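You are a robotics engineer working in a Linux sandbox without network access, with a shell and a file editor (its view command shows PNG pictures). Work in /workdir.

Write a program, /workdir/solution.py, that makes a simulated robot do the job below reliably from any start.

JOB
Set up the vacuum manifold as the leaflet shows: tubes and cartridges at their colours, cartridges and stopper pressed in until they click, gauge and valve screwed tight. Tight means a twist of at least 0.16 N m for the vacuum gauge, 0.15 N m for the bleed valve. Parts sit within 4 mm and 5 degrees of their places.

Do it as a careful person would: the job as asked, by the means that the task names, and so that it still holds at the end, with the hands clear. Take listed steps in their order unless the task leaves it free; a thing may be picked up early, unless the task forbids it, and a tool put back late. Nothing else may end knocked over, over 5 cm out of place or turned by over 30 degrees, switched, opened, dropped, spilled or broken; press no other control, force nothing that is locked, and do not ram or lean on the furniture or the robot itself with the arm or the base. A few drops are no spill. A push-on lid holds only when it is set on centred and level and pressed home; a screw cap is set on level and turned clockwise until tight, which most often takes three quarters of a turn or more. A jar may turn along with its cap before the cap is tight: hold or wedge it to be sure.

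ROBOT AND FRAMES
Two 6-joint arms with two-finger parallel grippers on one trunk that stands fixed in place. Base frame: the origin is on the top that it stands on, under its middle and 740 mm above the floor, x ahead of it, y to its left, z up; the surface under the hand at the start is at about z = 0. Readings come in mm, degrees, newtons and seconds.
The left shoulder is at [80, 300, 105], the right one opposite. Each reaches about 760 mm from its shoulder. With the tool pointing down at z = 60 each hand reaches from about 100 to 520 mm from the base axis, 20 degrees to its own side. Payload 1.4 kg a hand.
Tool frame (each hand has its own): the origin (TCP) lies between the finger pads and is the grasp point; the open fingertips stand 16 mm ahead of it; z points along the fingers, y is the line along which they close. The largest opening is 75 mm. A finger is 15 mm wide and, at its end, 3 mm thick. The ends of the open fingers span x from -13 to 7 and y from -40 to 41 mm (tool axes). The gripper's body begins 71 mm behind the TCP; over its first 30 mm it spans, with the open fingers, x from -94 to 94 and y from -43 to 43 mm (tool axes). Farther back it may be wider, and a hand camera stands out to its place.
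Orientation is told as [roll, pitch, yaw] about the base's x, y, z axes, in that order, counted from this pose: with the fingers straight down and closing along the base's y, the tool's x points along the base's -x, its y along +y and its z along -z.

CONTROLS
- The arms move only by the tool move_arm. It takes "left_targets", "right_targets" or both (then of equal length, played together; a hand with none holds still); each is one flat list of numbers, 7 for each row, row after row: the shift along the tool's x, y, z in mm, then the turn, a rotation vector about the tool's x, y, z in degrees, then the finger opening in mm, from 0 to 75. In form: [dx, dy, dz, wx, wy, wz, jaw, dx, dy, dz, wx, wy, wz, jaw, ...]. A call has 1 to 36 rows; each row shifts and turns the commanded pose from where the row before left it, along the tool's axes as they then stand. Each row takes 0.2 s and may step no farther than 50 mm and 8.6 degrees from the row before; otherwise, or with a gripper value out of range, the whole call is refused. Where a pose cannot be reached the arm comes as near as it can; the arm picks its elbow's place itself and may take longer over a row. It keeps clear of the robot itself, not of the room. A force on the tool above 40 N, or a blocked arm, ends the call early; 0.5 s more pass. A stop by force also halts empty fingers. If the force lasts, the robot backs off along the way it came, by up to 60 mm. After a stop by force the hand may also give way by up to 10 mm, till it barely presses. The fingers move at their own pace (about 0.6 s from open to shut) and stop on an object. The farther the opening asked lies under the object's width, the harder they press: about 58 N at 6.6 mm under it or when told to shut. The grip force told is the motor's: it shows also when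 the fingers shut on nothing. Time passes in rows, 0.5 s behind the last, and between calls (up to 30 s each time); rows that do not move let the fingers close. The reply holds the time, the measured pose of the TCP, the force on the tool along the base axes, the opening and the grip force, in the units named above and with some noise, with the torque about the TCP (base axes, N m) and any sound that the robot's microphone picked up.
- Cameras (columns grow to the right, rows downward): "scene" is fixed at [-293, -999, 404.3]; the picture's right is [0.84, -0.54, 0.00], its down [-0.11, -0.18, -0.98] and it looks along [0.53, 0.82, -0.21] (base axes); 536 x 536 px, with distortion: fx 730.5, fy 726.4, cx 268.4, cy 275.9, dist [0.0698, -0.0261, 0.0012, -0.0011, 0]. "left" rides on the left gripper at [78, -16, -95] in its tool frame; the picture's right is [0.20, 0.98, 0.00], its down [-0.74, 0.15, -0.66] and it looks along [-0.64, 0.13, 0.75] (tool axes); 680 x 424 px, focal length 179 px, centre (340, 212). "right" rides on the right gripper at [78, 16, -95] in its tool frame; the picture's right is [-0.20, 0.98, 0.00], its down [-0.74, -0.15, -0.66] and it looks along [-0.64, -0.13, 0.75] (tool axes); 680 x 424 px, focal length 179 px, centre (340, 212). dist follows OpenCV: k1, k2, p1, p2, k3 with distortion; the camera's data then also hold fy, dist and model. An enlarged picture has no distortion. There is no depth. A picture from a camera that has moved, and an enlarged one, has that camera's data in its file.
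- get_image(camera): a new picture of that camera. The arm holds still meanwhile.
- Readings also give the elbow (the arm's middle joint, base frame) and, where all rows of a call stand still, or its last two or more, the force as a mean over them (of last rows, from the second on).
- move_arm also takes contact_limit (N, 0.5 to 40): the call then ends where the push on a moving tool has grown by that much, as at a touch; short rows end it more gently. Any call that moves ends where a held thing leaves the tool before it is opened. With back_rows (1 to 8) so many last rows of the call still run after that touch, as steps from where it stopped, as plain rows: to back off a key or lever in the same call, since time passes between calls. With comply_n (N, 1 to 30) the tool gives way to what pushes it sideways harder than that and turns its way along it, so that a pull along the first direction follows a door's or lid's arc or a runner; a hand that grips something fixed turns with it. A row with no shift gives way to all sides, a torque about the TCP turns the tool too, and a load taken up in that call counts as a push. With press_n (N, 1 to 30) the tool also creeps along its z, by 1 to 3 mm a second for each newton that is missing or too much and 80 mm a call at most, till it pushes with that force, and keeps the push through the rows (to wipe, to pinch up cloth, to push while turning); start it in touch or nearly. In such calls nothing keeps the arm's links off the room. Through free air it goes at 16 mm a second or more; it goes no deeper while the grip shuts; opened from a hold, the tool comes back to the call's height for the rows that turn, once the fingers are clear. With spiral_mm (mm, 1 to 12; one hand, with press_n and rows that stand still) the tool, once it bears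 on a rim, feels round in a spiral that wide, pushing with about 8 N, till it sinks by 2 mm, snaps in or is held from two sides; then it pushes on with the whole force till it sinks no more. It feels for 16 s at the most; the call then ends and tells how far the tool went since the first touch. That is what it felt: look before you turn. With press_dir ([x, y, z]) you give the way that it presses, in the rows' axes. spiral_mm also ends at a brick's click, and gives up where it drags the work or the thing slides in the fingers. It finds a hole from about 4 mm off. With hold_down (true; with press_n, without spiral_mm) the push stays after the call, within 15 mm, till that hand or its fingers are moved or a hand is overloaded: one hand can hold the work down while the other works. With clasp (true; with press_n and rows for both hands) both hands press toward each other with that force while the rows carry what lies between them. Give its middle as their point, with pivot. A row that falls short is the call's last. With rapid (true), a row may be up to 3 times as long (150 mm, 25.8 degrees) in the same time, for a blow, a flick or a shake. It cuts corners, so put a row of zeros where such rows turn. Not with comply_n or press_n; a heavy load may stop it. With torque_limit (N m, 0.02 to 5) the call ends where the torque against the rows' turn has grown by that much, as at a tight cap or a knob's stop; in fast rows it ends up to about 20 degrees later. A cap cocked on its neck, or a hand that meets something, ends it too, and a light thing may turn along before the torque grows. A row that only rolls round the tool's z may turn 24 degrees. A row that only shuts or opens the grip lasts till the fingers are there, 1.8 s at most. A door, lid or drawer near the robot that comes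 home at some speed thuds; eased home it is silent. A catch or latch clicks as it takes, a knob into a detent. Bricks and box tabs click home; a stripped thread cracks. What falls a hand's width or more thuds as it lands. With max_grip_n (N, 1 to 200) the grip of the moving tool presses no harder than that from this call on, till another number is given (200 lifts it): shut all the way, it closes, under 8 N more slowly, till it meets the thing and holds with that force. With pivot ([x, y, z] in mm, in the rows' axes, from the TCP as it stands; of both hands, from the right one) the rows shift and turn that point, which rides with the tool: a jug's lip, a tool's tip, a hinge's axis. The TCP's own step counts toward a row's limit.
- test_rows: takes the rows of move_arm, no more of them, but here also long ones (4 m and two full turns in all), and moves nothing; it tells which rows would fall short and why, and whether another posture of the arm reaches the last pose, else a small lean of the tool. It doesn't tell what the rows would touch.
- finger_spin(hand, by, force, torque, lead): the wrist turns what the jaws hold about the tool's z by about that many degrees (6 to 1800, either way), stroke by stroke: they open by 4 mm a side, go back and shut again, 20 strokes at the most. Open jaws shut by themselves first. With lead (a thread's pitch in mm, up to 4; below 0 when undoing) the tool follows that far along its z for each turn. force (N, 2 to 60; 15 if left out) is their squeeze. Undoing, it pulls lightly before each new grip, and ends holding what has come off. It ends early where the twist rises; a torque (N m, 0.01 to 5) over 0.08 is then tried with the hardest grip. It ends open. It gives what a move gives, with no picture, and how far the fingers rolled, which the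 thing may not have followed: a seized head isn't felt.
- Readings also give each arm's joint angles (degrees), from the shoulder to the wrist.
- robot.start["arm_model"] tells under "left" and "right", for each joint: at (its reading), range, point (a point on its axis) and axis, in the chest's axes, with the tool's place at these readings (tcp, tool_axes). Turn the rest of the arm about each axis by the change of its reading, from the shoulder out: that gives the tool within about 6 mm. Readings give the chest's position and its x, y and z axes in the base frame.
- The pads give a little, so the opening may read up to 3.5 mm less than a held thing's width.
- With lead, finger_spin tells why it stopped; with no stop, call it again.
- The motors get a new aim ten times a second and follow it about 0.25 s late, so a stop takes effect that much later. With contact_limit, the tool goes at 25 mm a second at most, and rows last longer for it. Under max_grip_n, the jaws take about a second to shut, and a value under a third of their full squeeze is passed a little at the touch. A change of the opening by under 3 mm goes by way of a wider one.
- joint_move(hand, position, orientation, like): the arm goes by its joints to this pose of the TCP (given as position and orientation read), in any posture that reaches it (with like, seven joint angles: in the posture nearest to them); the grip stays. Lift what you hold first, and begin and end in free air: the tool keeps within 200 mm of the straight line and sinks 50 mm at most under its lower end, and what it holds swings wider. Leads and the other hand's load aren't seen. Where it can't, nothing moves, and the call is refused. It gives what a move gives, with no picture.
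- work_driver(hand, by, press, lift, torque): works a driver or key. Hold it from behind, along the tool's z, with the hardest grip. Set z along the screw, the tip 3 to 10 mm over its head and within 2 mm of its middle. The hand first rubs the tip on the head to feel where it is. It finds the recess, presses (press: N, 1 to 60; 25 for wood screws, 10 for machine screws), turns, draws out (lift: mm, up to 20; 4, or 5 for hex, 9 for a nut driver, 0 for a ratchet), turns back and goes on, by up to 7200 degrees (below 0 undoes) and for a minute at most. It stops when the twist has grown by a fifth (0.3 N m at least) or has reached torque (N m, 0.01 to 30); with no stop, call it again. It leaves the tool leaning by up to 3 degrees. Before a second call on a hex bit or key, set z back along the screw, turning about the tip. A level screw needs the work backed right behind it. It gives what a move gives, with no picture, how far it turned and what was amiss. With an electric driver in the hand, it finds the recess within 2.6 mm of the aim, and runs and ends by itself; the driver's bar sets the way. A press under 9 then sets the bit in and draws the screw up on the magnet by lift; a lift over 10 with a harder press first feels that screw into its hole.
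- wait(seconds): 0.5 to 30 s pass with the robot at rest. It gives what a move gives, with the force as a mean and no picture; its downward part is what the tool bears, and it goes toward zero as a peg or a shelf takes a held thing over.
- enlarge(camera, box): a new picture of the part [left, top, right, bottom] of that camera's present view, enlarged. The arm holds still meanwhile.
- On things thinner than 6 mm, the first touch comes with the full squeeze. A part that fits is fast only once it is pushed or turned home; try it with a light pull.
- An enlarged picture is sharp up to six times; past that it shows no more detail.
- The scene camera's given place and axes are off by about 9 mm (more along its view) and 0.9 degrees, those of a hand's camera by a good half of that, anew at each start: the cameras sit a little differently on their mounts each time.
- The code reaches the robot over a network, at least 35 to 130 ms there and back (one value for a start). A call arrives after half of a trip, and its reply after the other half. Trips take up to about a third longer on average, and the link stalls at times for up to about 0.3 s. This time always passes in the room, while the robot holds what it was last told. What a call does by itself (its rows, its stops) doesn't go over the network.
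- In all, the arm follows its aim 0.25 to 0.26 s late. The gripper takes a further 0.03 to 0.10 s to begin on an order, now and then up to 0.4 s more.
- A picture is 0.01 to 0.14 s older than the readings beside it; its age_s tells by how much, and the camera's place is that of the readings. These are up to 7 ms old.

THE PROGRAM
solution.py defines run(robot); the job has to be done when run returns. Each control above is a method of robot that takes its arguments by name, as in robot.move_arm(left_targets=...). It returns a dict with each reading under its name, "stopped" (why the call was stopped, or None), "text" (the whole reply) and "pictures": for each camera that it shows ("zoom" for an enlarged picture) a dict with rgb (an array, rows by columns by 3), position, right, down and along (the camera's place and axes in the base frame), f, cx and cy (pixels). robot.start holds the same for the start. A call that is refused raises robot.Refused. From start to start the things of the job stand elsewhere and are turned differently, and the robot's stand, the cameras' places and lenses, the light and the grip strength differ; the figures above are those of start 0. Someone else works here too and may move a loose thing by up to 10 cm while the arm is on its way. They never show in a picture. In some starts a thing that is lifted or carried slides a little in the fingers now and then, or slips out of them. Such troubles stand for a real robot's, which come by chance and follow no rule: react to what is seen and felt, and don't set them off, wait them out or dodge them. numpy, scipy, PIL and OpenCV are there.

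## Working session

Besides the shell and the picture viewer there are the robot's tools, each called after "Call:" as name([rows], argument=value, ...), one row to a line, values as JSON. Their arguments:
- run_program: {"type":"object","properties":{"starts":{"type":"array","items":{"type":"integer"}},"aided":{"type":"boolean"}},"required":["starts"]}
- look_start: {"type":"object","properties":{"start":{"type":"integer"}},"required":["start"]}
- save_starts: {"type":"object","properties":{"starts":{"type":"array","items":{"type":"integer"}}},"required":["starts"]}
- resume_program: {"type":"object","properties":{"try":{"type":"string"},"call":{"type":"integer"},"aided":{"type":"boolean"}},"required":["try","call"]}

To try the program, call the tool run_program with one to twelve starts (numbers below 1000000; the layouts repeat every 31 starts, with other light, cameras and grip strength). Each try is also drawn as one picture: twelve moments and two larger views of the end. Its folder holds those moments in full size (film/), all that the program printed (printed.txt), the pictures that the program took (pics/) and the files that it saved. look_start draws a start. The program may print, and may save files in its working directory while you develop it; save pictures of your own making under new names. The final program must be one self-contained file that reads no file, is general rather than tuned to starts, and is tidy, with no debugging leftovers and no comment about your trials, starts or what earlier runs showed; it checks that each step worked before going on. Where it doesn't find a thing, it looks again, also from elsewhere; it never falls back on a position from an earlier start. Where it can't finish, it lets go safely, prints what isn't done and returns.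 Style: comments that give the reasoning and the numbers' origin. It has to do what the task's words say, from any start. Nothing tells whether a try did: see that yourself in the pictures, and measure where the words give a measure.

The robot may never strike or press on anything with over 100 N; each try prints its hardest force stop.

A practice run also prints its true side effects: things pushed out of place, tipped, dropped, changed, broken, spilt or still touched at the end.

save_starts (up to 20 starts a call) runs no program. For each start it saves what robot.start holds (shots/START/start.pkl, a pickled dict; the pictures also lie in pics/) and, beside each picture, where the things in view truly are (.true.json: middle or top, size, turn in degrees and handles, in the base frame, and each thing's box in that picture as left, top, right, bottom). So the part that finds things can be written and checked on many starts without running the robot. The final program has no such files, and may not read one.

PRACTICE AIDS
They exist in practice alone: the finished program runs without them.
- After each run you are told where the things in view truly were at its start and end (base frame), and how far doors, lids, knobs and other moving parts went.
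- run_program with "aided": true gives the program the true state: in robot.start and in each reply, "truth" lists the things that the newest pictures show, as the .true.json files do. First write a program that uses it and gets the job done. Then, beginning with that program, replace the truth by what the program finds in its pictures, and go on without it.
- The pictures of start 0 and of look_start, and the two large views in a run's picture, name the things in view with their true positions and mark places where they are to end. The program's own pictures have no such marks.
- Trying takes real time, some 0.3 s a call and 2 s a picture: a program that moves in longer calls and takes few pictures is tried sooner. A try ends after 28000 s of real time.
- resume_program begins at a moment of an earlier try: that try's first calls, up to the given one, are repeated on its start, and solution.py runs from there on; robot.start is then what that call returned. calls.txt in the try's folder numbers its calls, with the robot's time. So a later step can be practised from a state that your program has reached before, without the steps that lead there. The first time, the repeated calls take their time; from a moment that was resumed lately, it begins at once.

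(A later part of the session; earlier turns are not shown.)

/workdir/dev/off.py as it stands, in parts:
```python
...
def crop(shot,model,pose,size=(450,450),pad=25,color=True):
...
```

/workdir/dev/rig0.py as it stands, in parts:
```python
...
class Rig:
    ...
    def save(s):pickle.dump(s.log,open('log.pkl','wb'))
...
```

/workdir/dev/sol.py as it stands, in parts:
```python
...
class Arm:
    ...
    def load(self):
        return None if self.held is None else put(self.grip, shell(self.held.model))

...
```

View /workdir/runs/044_start26/pics/000_scene.png

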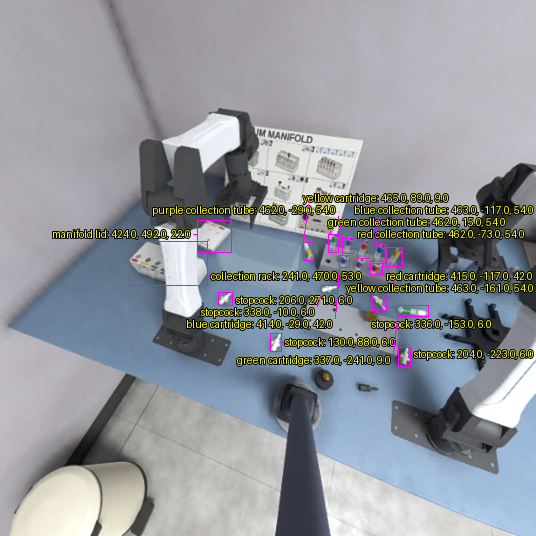

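View /workdir/runs/044_start26/pics/000_right.png

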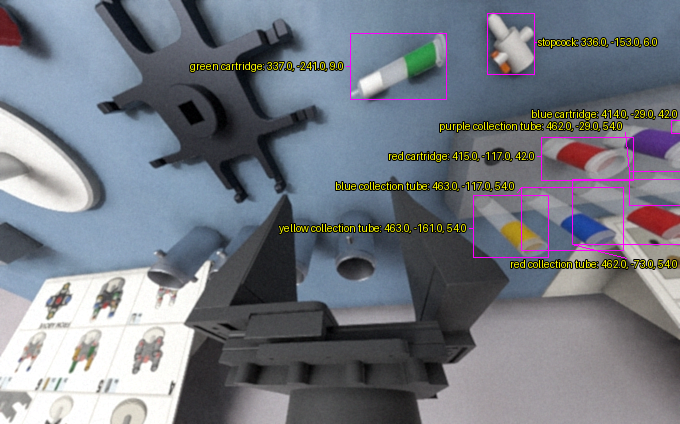

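```bash
cd /workdir; cat src/y_dev.py src/z_dev.py dev/conf.py; cat dev/off.py; ls runs/041_start38 | head -20; ls runs/041_start38/pics 2>/dev/null | wc -l; ls runs/043* ; du -sh runs
```

```text
import pickle, time, os, sys
np.set_printoptions(precision=1, suppress=True, linewidth=200)
DEV = {"n": 0, "calls": 0, "t0": time.process_time(), "shots": [], "verbose": False}


def say(*a):
    with open("say.txt", "a") as f:
        print(f"[{DEV['calls']}]", *a, file=f)


def _log(self, shot, picture):
    DEV["n"] += 1
    shot.number = DEV["n"]
    os.makedirs("log", exist_ok=True)
    meta = {k: v for k, v in picture.items() if k != "rgb"}
    pickle.dump(dict(meta=meta, side=shot.side, q=shot.q, cam=shot.cam, gains=shot.gains, screens=shot.screens, eye=self.eye, tool=self.tool,
                     width=self.width, other=self.other.q, truth=DEV.get("truth"), png=cv2.imencode(".png", picture["rgb"])[1]), open(f"log/{shot.number:04d}.pkl", "wb"))


def _note(self, reply, options):
    DEV["last"] = reply
    with open("moves.pkl", "ab") as f:
        pickle.dump(dict(call=DEV["calls"], side=self.side, command=self.command, read=self.read, q=self.q, force=self.force, torque=self.torque,
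                         options=options, stopped=reply["stopped"], held=self.held and self.held.kind, width=self.width), f)
    if reply["stopped"] or DEV["verbose"] or "reach" in reply["text"] or "heard" in reply["text"]:
        keep = [l for l in reply["text"].split("\n") if not l.startswith(("left_", "right_", "chest", "time", "left joints", "right joints"))]
        e = log6(frame(np.eye(3), -self.command[:3, 3]) @ self.read @ inv(frame(self.command[:3, :3], np.zeros(3))))
        say(f"   [{reply['time']:.0f}s {self.name[0]} {' '.join(k[:5] + str(v) for k, v in options.items() if k != 'press_dir')}] F", self.force, "T", self.torque.round(2).tolist(), "e", e[:3], np.degrees(e[3:]), "w", self.width, " | ".join(keep)[:300])


def _show(self, name, model, shot, fit):
    im = np.ascontiguousarray(shot.rgb[..., ::-1])
    points, uv, normals = outline(model, shot, fit.pose)
    if len(points):
        e, g = snap(shot.layer(model.layer), uv, normals, 2)
        for p, a, b in zip(uv, e, g):
            cv2.circle(im, tuple((p * 16).round().astype(int).tolist()), 14, (0, 255, 0) if abs(a) < 1 and b > model.faint else (0, 0, 255), -1, cv2.LINE_AA, 4)
    text = f"{shot.number} {name} g{fit.good:.2f} n{fit.count} p{getattr(fit, 'paint', 0):.2f}"
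    cv2.putText(im, text, (4, 20), 0, .7, (0, 255, 255), 2)
    os.makedirs("fit", exist_ok=True)
    cv2.imwrite(f"fit/{shot.number:04d}_{''.join(c for c in name if c.isalnum())}.jpg", im)
    say("  fit", text, fit.pose[:3, 3])


Arm.log, Arm.note, Finder.show = _log, _note, _show


WALL = {}


class Counted:
    def __init__(self, robot):
        self.robot, self.start, self.Refused = robot, robot.start, robot.Refused

    def __getattr__(self, name):
        def call(**kw):
            DEV["calls"] += 1
            t = time.time()
            try:
                reply = getattr(self.robot, name)(**kw)
                DEV["truth"] = reply.get("truth")
                return reply
            finally:
                w = WALL.setdefault(name, [0, 0.0, 0])
                w[0] += 1; w[1] += time.time() - t; w[2] += len(kw.get("left_targets", kw.get("right_targets", []))) // 7
        return call


def dump(job, name, loud=True, light=False):
    robots = [a.robot for a in job.arms]
    keep = job.finder.overview
    clutter = job.room.clutter
    if light: job.finder.overview, job.room.clutter = [], None
    for a in job.arms:
        a.robot = None
    for s in job.finder.overview:
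        s.cache.clear()
    import copyreg, io
    class P(pickle.Pickler):
        def reducer_override(self, o):
            if type(o).__name__ in CLASSES and not isinstance(o, type):
                return (str, (type(o).__name__,), None) if False else (_blank, (type(o).__name__,), o.__dict__)
            return NotImplemented
        def persistent_id(self, o):
            return "blank" if o is _blank else MODELS.get(id(o))
    with open(f"{name}.pkl", "wb") as f:
        P(f).dump((job, DEV["calls"], DEV["n"]))
    for a, r in zip(job.arms, robots):
        a.robot = r
    job.finder.overview, job.room.clutter = keep, clutter
    say('CHECKPOINT', name)
    if loud: print(f"CHECKPOINT {name} call {DEV['calls']} cpu {time.process_time() - DEV['t0']:.0f}", {k: (v[0], round(v[1]), v[2]) for k, v in WALL.items()} if name == "end" else "")


def _blank(name):
    return object.__new__(globals()[name])


CLASSES = ("Job", "Arm", "Finder", "Room", "Thing", "Calibration", "Shot", "Fit", "Model", "Grip", "Grab", "Place")
MODELS = {**{id(m): f"L{k}" for k, m in LANDMARKS.items()}, **{id(m): f"P{k}" for k, (m, _) in PARTS.items()}}


def load(path):
    table = {"blank": _blank, **{f"L{k}": m for k, m in LANDMARKS.items()}, **{f"P{k}": m for k, (m, _) in PARTS.items()}}
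    class U(pickle.Unpickler):
        def persistent_load(self, key):
            return table[key]
    out = U(open(path, "rb")).load()
    job = out[0]
    if job.room.clutter is None: job.room.fill_clutter()
    job.room.__dict__.setdefault("board", np.zeros(GRID.shape[:2], bool))
    job.__dict__.setdefault("goes", collections.Counter()); job.__dict__.setdefault("presses", collections.Counter())
    for a in job.arms:
        for k, v in dict(certainty=np.zeros((6, 6)), clicked=False, crowded=False, choice=None, closed=0, squeeze=0, grips=[]).items(): a.__dict__.setdefault(k, v)
    for s in job.finder.overview:
        s.__dict__.setdefault("known", False); s.__dict__.setdefault("pale", 1.0)
    for t in job.room.things:
        t.__dict__.setdefault("fresh", False); t.__dict__.setdefault("tried", [])
    return out
import resource, traceback


def resume(robot, path):
    job, DEV["calls"], DEV["n"] = load(path)
    for a in job.arms:
        a.robot = robot
    return job


def _skip(job, thing, trouble):
    if "no grip takes" in str(trouble) and len(thing.tried) > 6:
        print(DEV["calls"], "SKIP", trouble, thing.middle.round())
        dump(job, f"skip{DEV['calls']}", False)
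        if thing.kind in ("rack", "lid"):
            raise Trouble("skip")
        thing.done = True
        return True


def _mark(job, thing):
    if thing.done and not any(not t.done for k in STEPS if thing.kind in k for t in job.room.things if t.kind in k):
        dump(job, thing.kind if thing.kind in ("rack", "tube", "lid", "cartridge") else "screws" if thing.kind in THREADS else "cocks", False)
    elif not any(a.held for a in job.arms):
        dump(job, f"c{DEV['calls']}", False, light=True)


def _cap(job):
    troubles = open("say.txt", "a+"); troubles.seek(0); troubles = troubles.read().count("TROUBLE")
    if DEV["calls"] > CAP[0] or troubles > CAP[1]:
        raise Trouble(f"dev cap: {DEV['calls']} calls, {troubles} troubles")


def _contact(job, arm, pose):
    thing = arm.held
    if thing.kind in LANDMARKS: return
    seat = job.room.one("lid")
    shot = arm.zoom(np.vstack([put(thing.pose, corners((-14, -14, -4), (14, 14, 20)))]), 2)
    job.finder.screen(shot, thing, seat)
    job.finder.show("contact " + thing.name, thing.model, shot, refine(thing.model, [shot], thing.pose, thing.pose, sigmas(.01, .01, .01, .01, .01, .01), reaches=(2,)))
    say("   contact at", thing.pose[:3, 3] - pose[:3, 3], "toward", unit(((arm.tool @ arm.eye)[:3, 3] - thing.pose[:3, 3]) * (1, 1, 0)).round(2).tolist(), "tilt", thing.pose[:2, 2] * 57.3)


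CAP = 1800, 12
DEV.update(contact=_contact, skip=_skip, mark=_mark, cap=_cap)
exec(open("/workdir/dev/conf.py").read())


def run(robot):
    robot = Counted(robot)
    job = None
    try:
        if RESUME:
            job = resume(robot, RESUME)
        else:
            job = Job(robot)
            job.prepare()
            dump(job, "found")
        if not SURVEY:
            job.assemble()
    except (Trouble, robot.Refused) as trouble:
        print("stopped:", trouble)
    except Exception:
        traceback.print_exc(file=sys.stdout)
    dump(job, "end")
    if not SURVEY:
        job.withdraw()
        print("not done:", job.undone(), "rss", resource.getrusage(0).ru_maxrss // 1000)
RESUME, SURVEY = None, False
import sys; sys.path.insert(0,'/workdir/dev')
import sol
from sol import *
from mont import mont
import pickle,glob
def getshot(run,n,job=None):
    d=pickle.load(open(f'{run}/log/{n:04d}.pkl','rb'))
    p=dict(d['meta']); p['rgb']=cv2.imdecode(d['png'],1)
    s=Shot(p,d['gains']); s.side,s.q,s.cam,s.screens,s.number=d['side'],d['q'],d['cam'],list(d['screens']),n
    s.d=d
    if job is not None: s.cam=job.calibration.camera(s.side,s.q,s.read)
    return s
def hmap(job,path,extra=None):
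    r=job.room
    im=cv2.applyColorMap(np.clip(r.heights*255/200,0,255).astype('u1'),cv2.COLORMAP_JET)
    im[(r.heights==0)&~r.floor]=(40,40,40); im[(r.heights==0)&r.floor]=(200,200,200)
    k=4
    im=cv2.resize(im,None,fx=k,fy=k,interpolation=cv2.INTER_NEAREST)
    def px(p): return (int((p[1]-GRID[0,0,1])/CELL*k),int((p[0]-GRID[0,0,0])/CELL*k))
    for t in r.things:
        for pc in t.model.pieces:
            pts=np.array([px(p) for p in put(t.pose,pc)],'i'); cv2.polylines(im,[cv2.convexHull(pts)],True,(0,120,0),1)
    for p in extra or []: cv2.circle(im,px(p),4,(255,0,255),-1)
    im=np.ascontiguousarray(im[::-1,::-1]); cv2.imwrite(path,im)
def moves(run):
    out=[]
    with open(f'/workdir/runs/{run}/moves.pkl','rb') as f:
        while True:
            try: out.append(pickle.load(f))
            except EOFError: return out
def crop(shot,model,pose,size=(450,450),pad=25,color=True):
    pts,uv,nm=outline(model,shot,pose)
    c=(uv.min(0)+uv.max(0))/2; h=max(np.ptp(uv,axis=0)/np.array(size))*(1+pad/100)
    M=np.array([[1/h,0,size[0]/2-c[0]/h],[0,1/h,size[1]/2-c[1]/h]])
    im=cv2.warpAffine(np.ascontiguousarray(shot.rgb[...,::-1]),M,size,flags=cv2.INTER_CUBIC)
    e,g=snap(shot.layer(model.layer),uv,nm,2)
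    for p,a,b in zip(uv@M[:,:2].T+M[:,2],e,g):
        cv2.circle(im,tuple((p*16).round().astype(int).tolist()),12,(0,255,0) if abs(a)<1 and b>model.faint else (0,0,255),-1,cv2.LINE_AA,4)
    cv2.putText(im,str(shot.number),(4,18),0,.6,(0,255,255),2)
    return im
def sheet(ims,cols=3,path='/tmp/w/m.png'):
    while len(ims)%cols: ims.append(ims[0]*0)
    cv2.imwrite(path,np.vstack([np.hstack(ims[i:i+cols]) for i in range(0,len(ims),cols)]))
fit
log
0
12G	runsls: cannot access 'runs/043*': No such file or directory
```

```bash
cd /workdir; for d in runs/04*; do echo $d $(find $d -type f | wc -l) $(ls $d | head -8 | tr '\n' ' '); done; for d in runs/03[5-9]* runs/028*; do echo $d $(find $d -type f | wc -l) $(ls $d/*.pkl 2>/dev/null | wc -l); done; df -h /workdir | tail -1
```

```text
runs/040_start8 0 fit log
runs/041_start12 0 fit log
runs/041_start17 0 fit log
runs/041_start19 0 fit log
runs/041_start3 0 fit log
runs/041_start35 0 fit log
runs/041_start37 0 fit log
runs/041_start38 0 fit log
runs/041_start41 0 fit log
runs/041_start44 0 fit log
runs/041_start45 0 fit log
runs/042_start20 0
runs/042_start21 0
runs/042_start22 0
runs/042_start23 0
runs/042_start24 0
runs/042_start25 0
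runs/042_start26 0
runs/042_start27 0
runs/042_start28 0
runs/042_start29 0
runs/044_start26 6 pics
runs/035_start8 9 2
runs/036_start8 23 2
runs/037_start8 17 2
runs/038_start8 17 2
runs/039_start8 56 4
runs/028_start10 664 43
runs/028_start11 519 24
runs/028_start14 702 42
runs/028_start15 508 15
runs/028_start16 384 21
runs/028_start18 735 35
runs/028_start4 374 19
runs/028_start6 367 19
runs/028_start7 479 15
/dev/vda        252G   14G   68G  17% /
```

```bash
cd /workdir; python3 - <<'EOF'
from PIL import Image
im=Image.open('shots/26/pics/000_scene.png'); print(im.size)
a=im.crop((270,270,430,420)).resize((800,750),Image.BICUBIC)
im=Image.open('shots/22/pics/000_scene.png')
b=im.resize((750,750),Image.BICUBIC)
o=Image.new('RGB',(1550,750)); o.paste(a,(0,0)); o.paste(b,(800,0)); o.save('/tmp/w/m.png')
import json
for s in (21,22):
    d=json.load(open(f'shots/{s}/pics/000_scene.true.json'))
    L=d if isinstance(d,list) else d.get('things',d)
    for t in L:
        if t['name']=='stopcock': print(s,t)
EOF
```

```text
(536, 536)
21 {'name': 'stopcock', 'centre': [84.0, -148.0, 6.0], 'size': [13.0, 22.0, 49.0], 'yaw': -155.0, 'tilt': 90, 'foot_top_z': [-2.0, 15.0], 'box': [332, 409, 355, 420]}
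21 {'name': 'stopcock', 'centre': [471.0, 76.0, 6.0], 'size': [13.0, 22.0, 49.0], 'yaw': 58.0, 'tilt': 90, 'foot_top_z': [-2.0, 15.0], 'box': [284, 218, 301, 232]}
21 {'name': 'stopcock', 'centre': [509.0, -154.0, 6.0], 'size': [13.0, 22.0, 49.0], 'yaw': 79.0, 'tilt': 90, 'foot_top_z': [-2.0, 15.0], 'box': [384, 227, 396, 246]}
21 {'name': 'stopcock', 'centre': [333.0, -227.0, 10.0], 'size': [13.0, 22.0, 49.0], 'yaw': -179.0, 'tilt': 74, 'foot_top_z': [-8.0, 29.0], 'box': [393, 311, 416, 320]}
21 {'name': 'stopcock', 'centre': [196.0, -167.0, 6.0], 'size': [13.0, 22.0, 49.0], 'yaw': 12.0, 'tilt': 90, 'foot_top_z': [-2.0, 15.0], 'box': [353, 361, 376, 371]}
22 {'name': 'stopcock', 'centre': [491.0, 170.0, 6.0], 'size': [13.0, 22.0, 49.0], 'yaw': -163.0, 'tilt': 90, 'foot_top_z': [-2.0, 15.0], 'box': [267, 209, 281, 215]}
22 {'name': 'stopcock', 'centre': [207.0, 163.0, 6.0], 'size': [13.0, 22.0, 49.0], 'yaw': 143.0, 'tilt': 90, 'foot_top_z': [-2.0, 15.0], 'box': [244, 276, 256, 289]}
22 {'name': 'stopcock', 'centre': [287.0, -246.0, 6.0], 'size': [13.0, 22.0, 49.0], 'yaw': -99.0, 'tilt': 90, 'foot_top_z': [-2.0, 15.0], 'box': [393, 286, 403, 302]}
22 {'name': 'stopcock', 'centre': [245.0, 177.0, 11.0], 'size': [13.0, 22.0, 49.0], 'yaw': -3.0, 'tilt': 90, 'foot_top_z': [0.0, 22.0], 'box': [242, 267, 259, 274]}
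22 {'name': 'stopcock', 'centre': [653.0, -78.0, 6.0], 'size': [13.0, 22.0, 49.0], 'yaw': -143.0, 'tilt': 90, 'foot_top_z': [-2.0, 15.0], 'box': [346, 190, 359, 196]}
```

View /tmp/w/m.png

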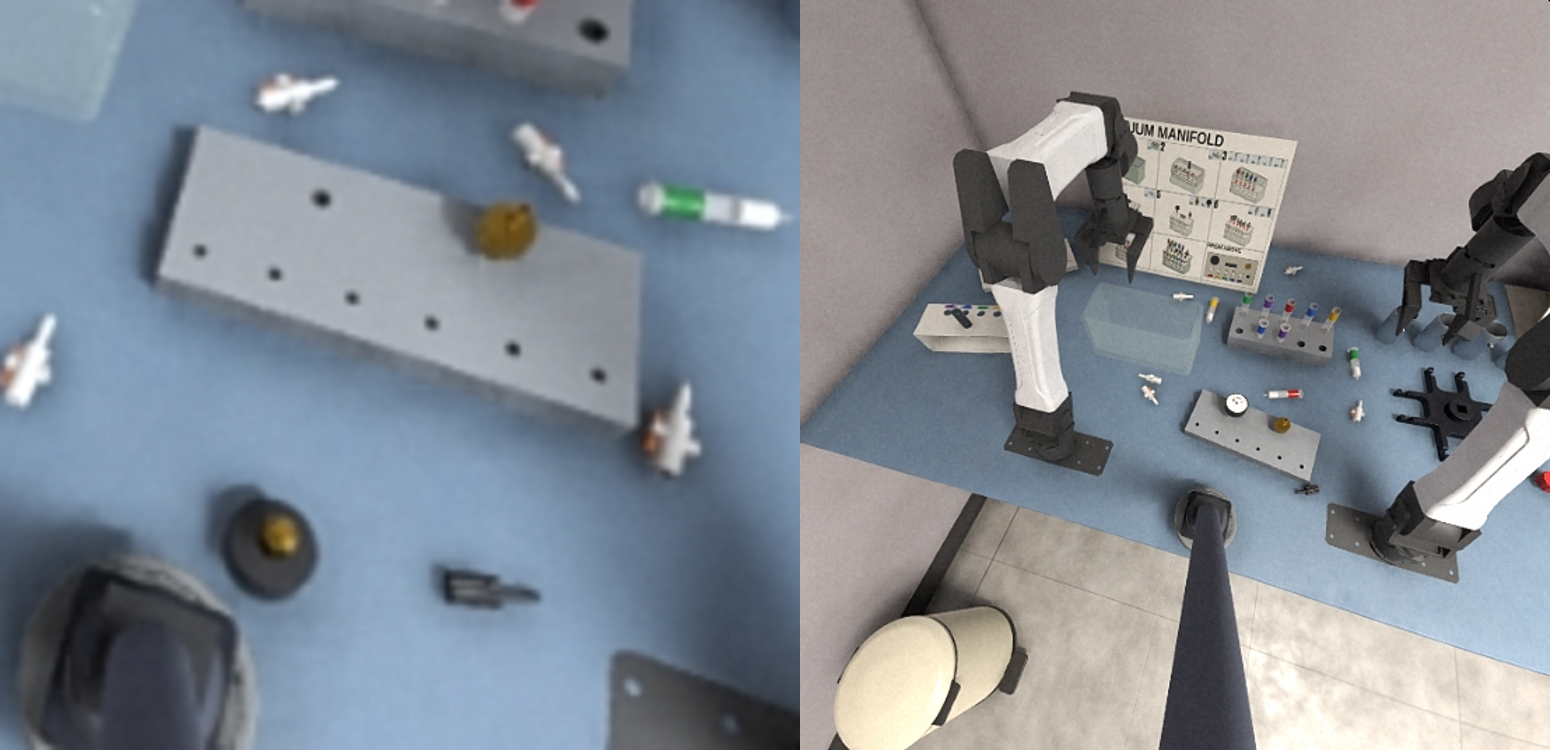

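```bash
cd /workdir; sed -n 1,135p src/b_vision.py; cat src/e_room.py
```

```text
# ---------------------------------------------------------------------------------------------
# Pictures and the fitting of outlines

COLOURS = ("red", "yellow", "green", "blue", "purple")  # from left to right in the leaflet

# Hue, its tolerance and the least saturation of each paint. The table has the blue bands' hue
# at less than half their saturation.
PAINTS = {"red": (0, 11, 0.45), "orange": (22, 9, 0.45), "yellow": (42, 13, 0.5), "green": (137, 30, 0.35),
          "blue": (219, 14, 0.6), "purple": (272, 24, 0.35)}


class Shot:
    """A picture, white-balanced, with its camera and the layers that are derived from it."""

    def __init__(self, picture, gains):
        self.rgb, self.gains, self.f = picture["rgb"], gains, picture["f"]
        self.centre = vec(picture["cx"], picture["cy"]) - 0.5
        self.size = vec(*self.rgb.shape[1::-1])
        u, _, v = np.linalg.svd(np.array([picture["right"], picture["down"], picture["along"]]).T)
        self.read = frame(u @ v, picture["position"])
        self.cam = self.read
        self.screens = []  # convex solids, in the camera's frame, that hide what lies behind them
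        self.robot = self.known = False  # masks of the robot, and of the things that were known to be there
        self.pale = 1.0  # the share of their saturation that paints keep; less behind clear plastic
        self.cache = {}

    def pixels(self, local):
        return self.centre + self.f * local[..., :2] / np.maximum(local[..., 2:], 1)

    def project(self, points):
        return self.pixels(put(inv(self.cam), points))

    def inside(self, uv, border=0):
        return (uv >= border).all(-1) & (uv < self.size - 1 - border).all(-1)

    def sees(self, points, border=0):
        local = put(inv(self.cam), points)
        return (local[:, 2] > 20) & self.inside(self.pixels(local), border) & ~hidden(
            local, np.zeros(3), self.screens, -1.0)

    def on_plane(self, uv, z):
        """Where the sight lines through the pixels meet the height z."""
        flat = (np.asarray(uv, float) - self.centre) / self.f
        rays = np.concatenate([flat, np.ones_like(flat[..., :1])], -1) @ self.cam[:3, :3].T
        return self.cam[:3, 3] + rays * (z - self.cam[2, 3]) / np.minimum(rays[..., 2:], -1e-3)

    def sample(self, layer, uv):
        ij = np.clip(np.rint(uv), 0, self.size - 1).astype(int)
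        return layer[ij[..., 1], ij[..., 0]]

    def cached(self, key, make):
        if key not in self.cache:
            self.cache[key] = make()
        return self.cache[key]

    @property
    def image(self):
        return self.cached("image", lambda: cv2.GaussianBlur(self.rgb * self.gains.astype("f"), (0, 0), 0.7))

    @property
    def hsv(self):
        return self.cached("hsv", lambda: cv2.cvtColor(self.image + 4, cv2.COLOR_RGB2HSV))

    @property
    def blueness(self):
        """About 0.3 on the table, in its shadows too, and 0 on what is grey."""
        return self.cached("blueness", lambda: np.log((self.image[..., 2] + 4) / (self.image[..., 0] + 4)))

    @property
    def shade(self):
        """Brightness relative to the table nearby, which takes out exposure and broad shadows."""
        def make():
            grey = self.image.mean(2) + 4
            table = self.mask("table")[::8, ::8].astype("f")
            total = cv2.GaussianBlur(table * grey[::8, ::8], (0, 0), 5) + 0.02 * np.median(grey)
            return grey / cv2.resize(total / (cv2.GaussianBlur(table, (0, 0), 5) + 0.02), grey.shape[::-1])
        return self.cached("shade", make)

    def mask(self, paint):
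        def make():
            hue, saturation = self.hsv[..., 0], self.hsv[..., 1]
            if paint in PAINTS:
                middle, width, least = PAINTS[paint]
                return (abs(wrap(hue - middle)) < width) & (saturation > least * self.pale) & (self.hsv[..., 2] > 40)
            if paint == "table":
                return (abs(hue - 210) < 22) & (saturation > 0.13) & (saturation < 0.58) & (self.hsv[..., 2] > 45)
            if paint == "bare":  # shiny things mirror the table's colour, but are not as even
                grey = np.log(self.image.mean(2) + 4)
                slope = np.hypot(*(cv2.Sobel(grey, -1, a, 1 - a, scale=1 / 8) for a in (1, 0)))
                return cv2.morphologyEx((self.mask("table") & (slope < 0.04)).astype("u1"), cv2.MORPH_OPEN,
                                        np.ones((6, 6), "u1")) > 0
            if paint == "white":
                return (saturation < 0.17) & (self.shade > 1.12)
            return (abs(self.blueness) < 0.14) & (self.shade < 0.78)
        return self.cached(paint, make)

    def layer(self, name):
        """What edges are sought in. For ribbed parts it is a matte, in which the ribs vanish."""
        def make():
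            if name == "brass":
                matte = np.clip(0.15 - self.blueness / 0.7, 0, 1)
            else:
                matte = np.clip(np.maximum((self.blueness - 0.05) / 0.15, (self.shade - 0.7) / 0.3), 0, 1)
            return np.repeat(cv2.GaussianBlur(120 * matte, (0, 0), 0.8)[..., None], 3, 2).astype("f")
        return self.image if name == "rgb" else self.cached(name, make)

    def edge_maps(self, name, step, faint=0.06):
        """Edge evidence (0..1) in eight directions, at every step-th pixel."""
        def make():
            small = cv2.resize(cv2.GaussianBlur(self.layer(name), (0, 0), 0.4 * step), None,
                               fx=1 / step, fy=1 / step, interpolation=cv2.INTER_AREA)
            gx, gy = (cv2.Sobel(np.log(small + 25), -1, a, 1 - a, scale=0.25) for a in (1, 0))
            xx, yy, xy = (gx * gx).mean(2), (gy * gy).mean(2), (gx * gy).mean(2)
            energy = xx + yy + 1e-12
            strength, maps = energy / (energy + faint ** 2), []
            for a in np.arange(8) * np.pi / 4:
                m = strength * np.maximum(((xx - yy) * math.cos(a) + 2 * xy * math.sin(a)) / energy, 0) ** 2
                maps.append(0.5 * cv2.dilate(m, np.ones((3, 3), "u1")) + 0.5 * cv2.GaussianBlur(m, (0, 0), 0.8))
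            return np.array(maps)
        return self.cached((name, step, faint), make)

    def blobs(self, paint, least, without=None):
        """Centres and areas of the patches of a paint."""
        mask = self.mask(paint) if without is None else self.mask(paint) & ~without
        _, _, stats, centres = cv2.connectedComponentsWithStats(mask.astype("u1"))
        keep = 1 + np.flatnonzero(stats[1:, 4] >= least)
        return centres[keep], stats[keep, 4]


class Model:
    """A thing's shape, built from boxes and cones: edges to fit, paints to check, room that it takes."""

    def __init__(self, gap, layer="rgb", faint=2.0):
        self.gap, self.layer, self.faint = gap, layer, faint
        self.small = (0.0, 0.0)  # blur and ribs make it look smaller than it is: by what share, and the spread of that
# ---------------------------------------------------------------------------------------------
# What is in the way, and paths around it

FAR = 40.0  # clearances beyond this are not told apart
CELL = 6.0  # of the map of the table
GRID = np.stack(np.meshgrid(np.arange(-120, 850, CELL), np.arange(-900, 1250, CELL), indexing="ij"), -1)
LEVELS = vec(0, 10, 20, 32, 45, 60, 80, 100, 130, 165, 200, 240, 280, 330)

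# The arm as balls (link, centre, radius); link 6 is the tool.
ARM_BALLS = ([(1, (0, 0, z), 36) for z in (110, 160, 210)] + [(2, (0, 0, 0), 44), (2, (40, 0, 50), 40)]
             + [(2, (x, 0, 60), 31) for x in (90, 130, 170, 210)] + [(3, (0, 0, 0), 38), (3, (70, 0, 40), 40)]
             + [(3, (74 + x, y, 68), 25) for x in (-16, 16) for y in (-16, 16)])  # the rim of the wrist's motor
HAND_BALLS = ([((x, y, z), 15) for x in (-82, -56, -30, -5) for y in (-29, 0, 29) for z in (-69, -88)]
              + [((-44, 0, z), 33) for z in (-115, -142, -170)])


class Thing:
    def __init__(self, kind, model, pose, colour=None):
        self.kind, self.model, self.pose, self.colour = kind, model, pose, colour
        self.name = f"{colour} {kind}" if colour else kind
        self.landmark = None  # its number in the calibration, while it stands still
        self.seat = None  # the thing in which it stands, and how deep
        self.depth = 0.0
        self.done = False
        self.fresh = False  # it has just been seen from a good side
        self.tried = []  # (arm, grip) of the tries that went wrong

    @property
    def middle(self):
        return put(self.pose, (0, 0, getattr(self.model, "length", 0) / 2))

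    def bulk(self):
        return [(self.pose @ place, half, radius) for place, half, radius in self.model.bulk]


def shell(model, step=20):
    """Points all over a model, in rings at most step apart."""
    points = []
    for place, half, radius in model.bulk:
        if radius:
            a = np.arange(8) * np.pi / 4
            around = np.c_[np.cos(a), np.sin(a)] * radius
        else:
            xs, ys = (np.linspace(-h, h, 2 + int(h / 11)) for h in half[:2])
            around = [(x, y) for x in xs for y in ys if abs(x) == half[0] or abs(y) == half[1]]
        points.append(put(place, [(x, y, z) for x, y in around
                                  for z in np.linspace(-half[2], half[2], 2 + int(2 * half[2] / step))]))
    return np.vstack(points)


def hand_balls(side, opening):
    """The hand as points with radii, in the tool frame; the fingers are sampled finely."""
    zs, backs, thicks = np.array(FINGER[::-1], float).T
    balls = list(HAND_BALLS)
    for z, s in itertools.product((16, 10, 3, -5, -14, -22, -30, -38, -52), (1, -1)):
        back, thick = np.interp(z, zs, backs), np.interp(z, zs, thicks)
        for x in np.linspace(7, back, min(6, 2 + int((7 - back) / 9))):
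            balls += [((x, s * (opening / 2 + y), z), 0) for y in ((0, thick) if x in (7, back) else (thick,))]
    lens = vec(81, -16.5 * side, -106)
    balls += [(lens, 19)] + [(lens + t * (vec(-10, 0, -120) - lens), 10) for t in (0.3, 0.55, 0.8)]
    return np.array([b[0] for b in balls], float), np.array([b[1] for b in balls], float)


def arm_bulk(side, q, opening, berth=0):
    """An arm as an obstacle, with so much more around its upper arm and elbow."""
    frames, half = links(side, q), 38 + berth
    boxes = [(1, (-half, -half, 70), (half, half, 262 + half)), (1, (-38, -38, -30), (38, 38, 70)),
             (2, (-40, -38, -40), (270, 38, 95)),
             (3, (-35, -36, -36), (112, 36, 80)), (6, *PALM), (6, (-77, -33, -200), (-11, 33, -100)),
             (6, (-10, -16.5 * side - 16, -126), (98, -16.5 * side + 16, -90))]
    for s, ((z1, _, _), (z0, back, thick)) in itertools.product((1, -1), zip(FINGER, FINGER[1:])):
        y0, y1 = sorted((s * opening / 2, s * (opening / 2 + thick)))
        boxes.append((6, (back, y0, z0), (7, y1, z1)))
    return [(frames[k] @ slide((vec(*lo) + hi) / 2), (vec(*hi) - lo) / 2, 0.0) for k, lo, hi in boxes]


# The arms' columns and the camera mast between them.
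TRUNK = [(slide(66, y, z), vec(*half), radius) for y in (300, -300)
         for z, half, radius in ((75, (48, 48, 75), 48.0), (100, (58, 56, 60), 25.0))]
TRUNK.append((slide(-10, 0, 300), vec(62, 62, 300), 62.0))
# The mast as it shows: a wide foot and a thin pole.
MAST = [put(slide(-10, 0, 0) @ turn(Z, np.arange(0, 360, 30)), [(radius, 0, 0), (radius, 0, top)]).reshape(-1, 3)
        for radius, top in ((52, 110), (36, 600))]
# The plates that the columns stand on; the robot refuses to come within 60 mm above them.
FEET = [(slide(59, y, 30), vec(40, 103, 32), 0.0) for y in (300, -300)]


def bulk_distance(points, radii, bulk, far=FAR):
    """Distance from each ball to the nearest of the rounded boxes; true up to half of far."""
    out = np.full(len(points), float(far))
    columns = np.ascontiguousarray(points.T)
    lo, hi, pad = columns.min(1), columns.max(1), far / 2 + radii.max()
    for place, half, radius in bulk:
        middle, extent = place[:3, 3], abs(place[:3, :3]) @ half + pad
        if (middle + extent < lo).any() or (middle - extent > hi).any():
            continue
        near = np.flatnonzero(abs(columns[1] - middle[1]) < extent[1])
        near = near[(abs(columns[0, near] - middle[0]) < extent[0]) & (abs(columns[2, near] - middle[2]) < extent[2])]
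        x, y, z = (abs((points[near] - middle) @ place[:3, :3]) - half + (radius, radius, 0)).T
        flat = np.hypot(np.maximum(x, 0), np.maximum(y, 0)) + np.minimum(np.maximum(x, y), 0) - radius
        gap = np.hypot(np.maximum(flat, 0), np.maximum(z, 0)) + np.minimum(np.maximum(flat, z), 0)
        out[near] = np.minimum(out[near], gap - radii[near])
    return out


def silhouette(shot, pieces, grow):
    """Mask of where convex pieces (corners in the base frame) appear in a picture."""
    mask = np.zeros(shot.rgb.shape[:2], "u1")
    for piece in pieces:
        local = put(inv(shot.cam), piece)
        front, behind = local[local[:, 2] > 15], local[local[:, 2] <= 15]
        if len(front):
            t = (front[:, None, 2:] - 15) / (front[:, None, 2:] - behind[:, 2:])
            cut = (front[:, None] + t * (behind - front[:, None])).reshape(-1, 3)
            cv2.fillConvexPoly(mask, cv2.convexHull(np.rint(shot.pixels(np.vstack([front, cut]))).astype("i")), 1)
    return cv2.dilate(mask, np.ones((2 * grow + 1,) * 2, "u1")) > 0


class Room:
    """The known things, the walls, and a map of whatever else stands on the table."""

    def __init__(self):
        self.things = []
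        self.floor = np.zeros(GRID.shape[:2], bool)  # where the bare table has been seen
        self.walls = self.clutter = None
        self.heights, self.board = np.zeros(GRID.shape[:2]), np.zeros(GRID.shape[:2], bool)

    def of_kind(self, kind, colour=None):
        return [t for t in self.things if t.kind == kind and colour in (None, t.colour)]

    def one(self, kind):
        return next(iter(self.of_kind(kind)), None)

    def vacant(self, pose, but=None):
        """Whether no small thing has its tip in the hole at that pose."""
        return all(t is but or not hasattr(t.model, "length") or norm(t.pose[:3, 3] - pose[:3, 3]) > 12 for t in self.things)

    def chart(self, shots):
        """Carves the map: a place is free if the table is seen through it from anywhere.

        It is taken if it shows something unknown in every picture that has it in view.
        """
        cells = GRID.reshape(-1, 2)
        votes = np.zeros((3, len(LEVELS), len(cells)), "u1")
        known = [put(t.pose, p) for t in self.things if t.kind != "tank" for p in t.model.pieces]
        for shot in shots:
            shot.known = shot.known | silhouette(shot, known, int(2 + shot.f / 90))  # they may be gone by now
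            state = np.where(shot.robot | shot.known, 0,
                             np.where(shot.mask("bare"), 1, 3 - shot.mask("table"))).astype("u1")
            back = inv(shot.cam).astype("f")
            flat = cells.astype("f") @ back[:3, :2].T + back[:3, 3]
            for k, z in enumerate(LEVELS):
                local = flat + z * back[:3, 2]
                uv = shot.pixels(local)
                seen = np.flatnonzero(shot.inside(uv) & (local[:, 2] > 20) & (local[:, 2] < 750)
                                      & (norm(local, axis=1) < 3.5 * (shot.cam[2, 3] - z)))
                votes[:, k, seen] += shot.sample(state, uv[seen]) == vec(1, 2, 3)[:, None]
            shot.cache.clear()
        free, uneven, foreign = votes.reshape((3, -1) + GRID.shape[:2])
        taken = uneven + foreign
        self.floor = ndimage.binary_opening((free[0] > 0) & (free[0] >= taken[0]), iterations=2)
        # The walls lie beyond the table; behind its front edge, where the robot stands, is open air.
        home = [(-450, -440), (-450, 440), (430, -440), (430, 440)]
        self.walls = hull(np.vstack([cv2.convexHull(GRID[self.floor].astype("f"))[:, 0], home]))
        solid = (free == 0) & (taken > 0)
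        solid[0] = (taken[0] > free[0]) & (GRID[..., 0] > 130)
        # Of a shiny cup only the mouth differs from the table: what is under such a place counts as taken.
        patches = ndimage.label(ndimage.binary_opening(((free + uneven == 0) & (foreign > 1))[6], np.ones((3, 3))))[0]
        mouths = (np.bincount(patches.ravel()) < 90)[patches]
        solid[:7] |= ndimage.binary_dilation(mouths, iterations=2) & ndimage.binary_dilation(solid[0], iterations=4)
        solid[4:] |= (free[4:] == 0) & solid[3]
        # What is seen from one side only seems to reach up to the camera; near the arms that would pen them in.
        solid[8:] &= (taken[8:] > 3) | (GRID[..., 0] > 480)
        self.heights = np.r_[0, LEVELS[1:], 400][np.cumprod(solid, 0).sum(0)]
        self.heights = ndimage.grey_opening(self.heights, 2)
        if self.one("tank") is not None:
            self.lean_board(self.one("tank").pose[:2, 3])
        self.fill_clutter()

    def lean_board(self, tank):
        """Seen from the front, the leaflet's board behind the tank carves like a wall. It leans back by 30 degrees."""
        x, y = GRID[:, :1, 0], GRID[0, :, 1]
        foot = np.where((self.heights > 130) & (x > tank[0] + 60), x, 999).min(0)
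        middle = abs(y - tank[1]).argmin()
        runs = ndimage.label((foot < foot[middle] + 50) & (abs(y - tank[1]) < 300))[0]
        slope = 15 + np.maximum(x - ndimage.minimum_filter1d(foot, 15) + CELL, 0) / math.tan(math.radians(26))
        self.board = (runs == runs[middle]) & (x >= foot) & (self.heights > 100)
        self.heights = np.where(self.board, np.minimum(self.heights, slope), self.heights)

    def fill_clutter(self):
        """Distance to the clutter from each voxel. What is low and next to a known thing is only its shadow."""
        points = np.c_[GRID.reshape(-1, 2), np.full(GRID[..., 0].size, 6.0)]
        for thing in self.things:
            gap = bulk_distance(points, np.zeros(len(points)), thing.bulk(), 80).reshape(self.heights.shape)
            reach, low = (20, 25) if hasattr(thing.model, "length") else (32, 170)
            self.heights[(gap < 9) | ((gap < reach) & (self.heights < low))] = 0
        empty = np.arange(CELL / 2, 400, CELL) > self.heights[..., None]
        self.clutter = np.minimum(np.stack([ndimage.distance_transform_edt(e) * CELL if not e.all() else e * 99.0
                                            for e in np.moveaxis(empty, 2, 0)], 2), 99).astype("f")
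        for k in range(1, self.clutter.shape[2]):
            self.clutter[..., k] = np.minimum(self.clutter[..., k], self.clutter[..., k - 1] + 0.8 * CELL)

    def open_at(self, point):
        """Whether a point is over the table and not inside tall clutter."""
        cell = np.clip(np.rint((point[:2] - GRID[0, 0]) / CELL).astype(int), 0, vec(*GRID.shape[:2]).astype(int) - 1)
        return ((self.walls[:, :2] @ point[:2] + self.walls[:, 2]).max() < 0 and self.heights[tuple(cell)] < 100
                and not self.board[tuple(cell)])

    def distance(self, points, radii, ignore=(), extra=(), table=True):
        """Clearance of each ball. The fingers may come close to the flat table, so it counts as 7 mm farther."""
        bulk = [b for t in self.things if t not in ignore for b in t.bulk()] + list(extra)
        out = np.minimum(bulk_distance(points, radii, bulk), points[:, 2] - radii + 7 if table else FAR)
        if self.walls is not None:
            index = np.rint((points - (*GRID[0, 0], CELL / 2)) / CELL).astype(int)
            gap = self.clutter[tuple(np.clip(index, 0, np.array(self.clutter.shape) - 1).T)] - CELL / 2
            out = np.minimum(out, gap - radii)
            outer = np.flatnonzero((abs(points[:, 1]) > 350) | (points[:, 0] > 350))
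            gap = -(points[outer, :2] @ self.walls[:, :2].T + self.walls[:, 2]).max(1)
            out[outer] = np.minimum(out[outer], gap - radii[outer])
        return out
```

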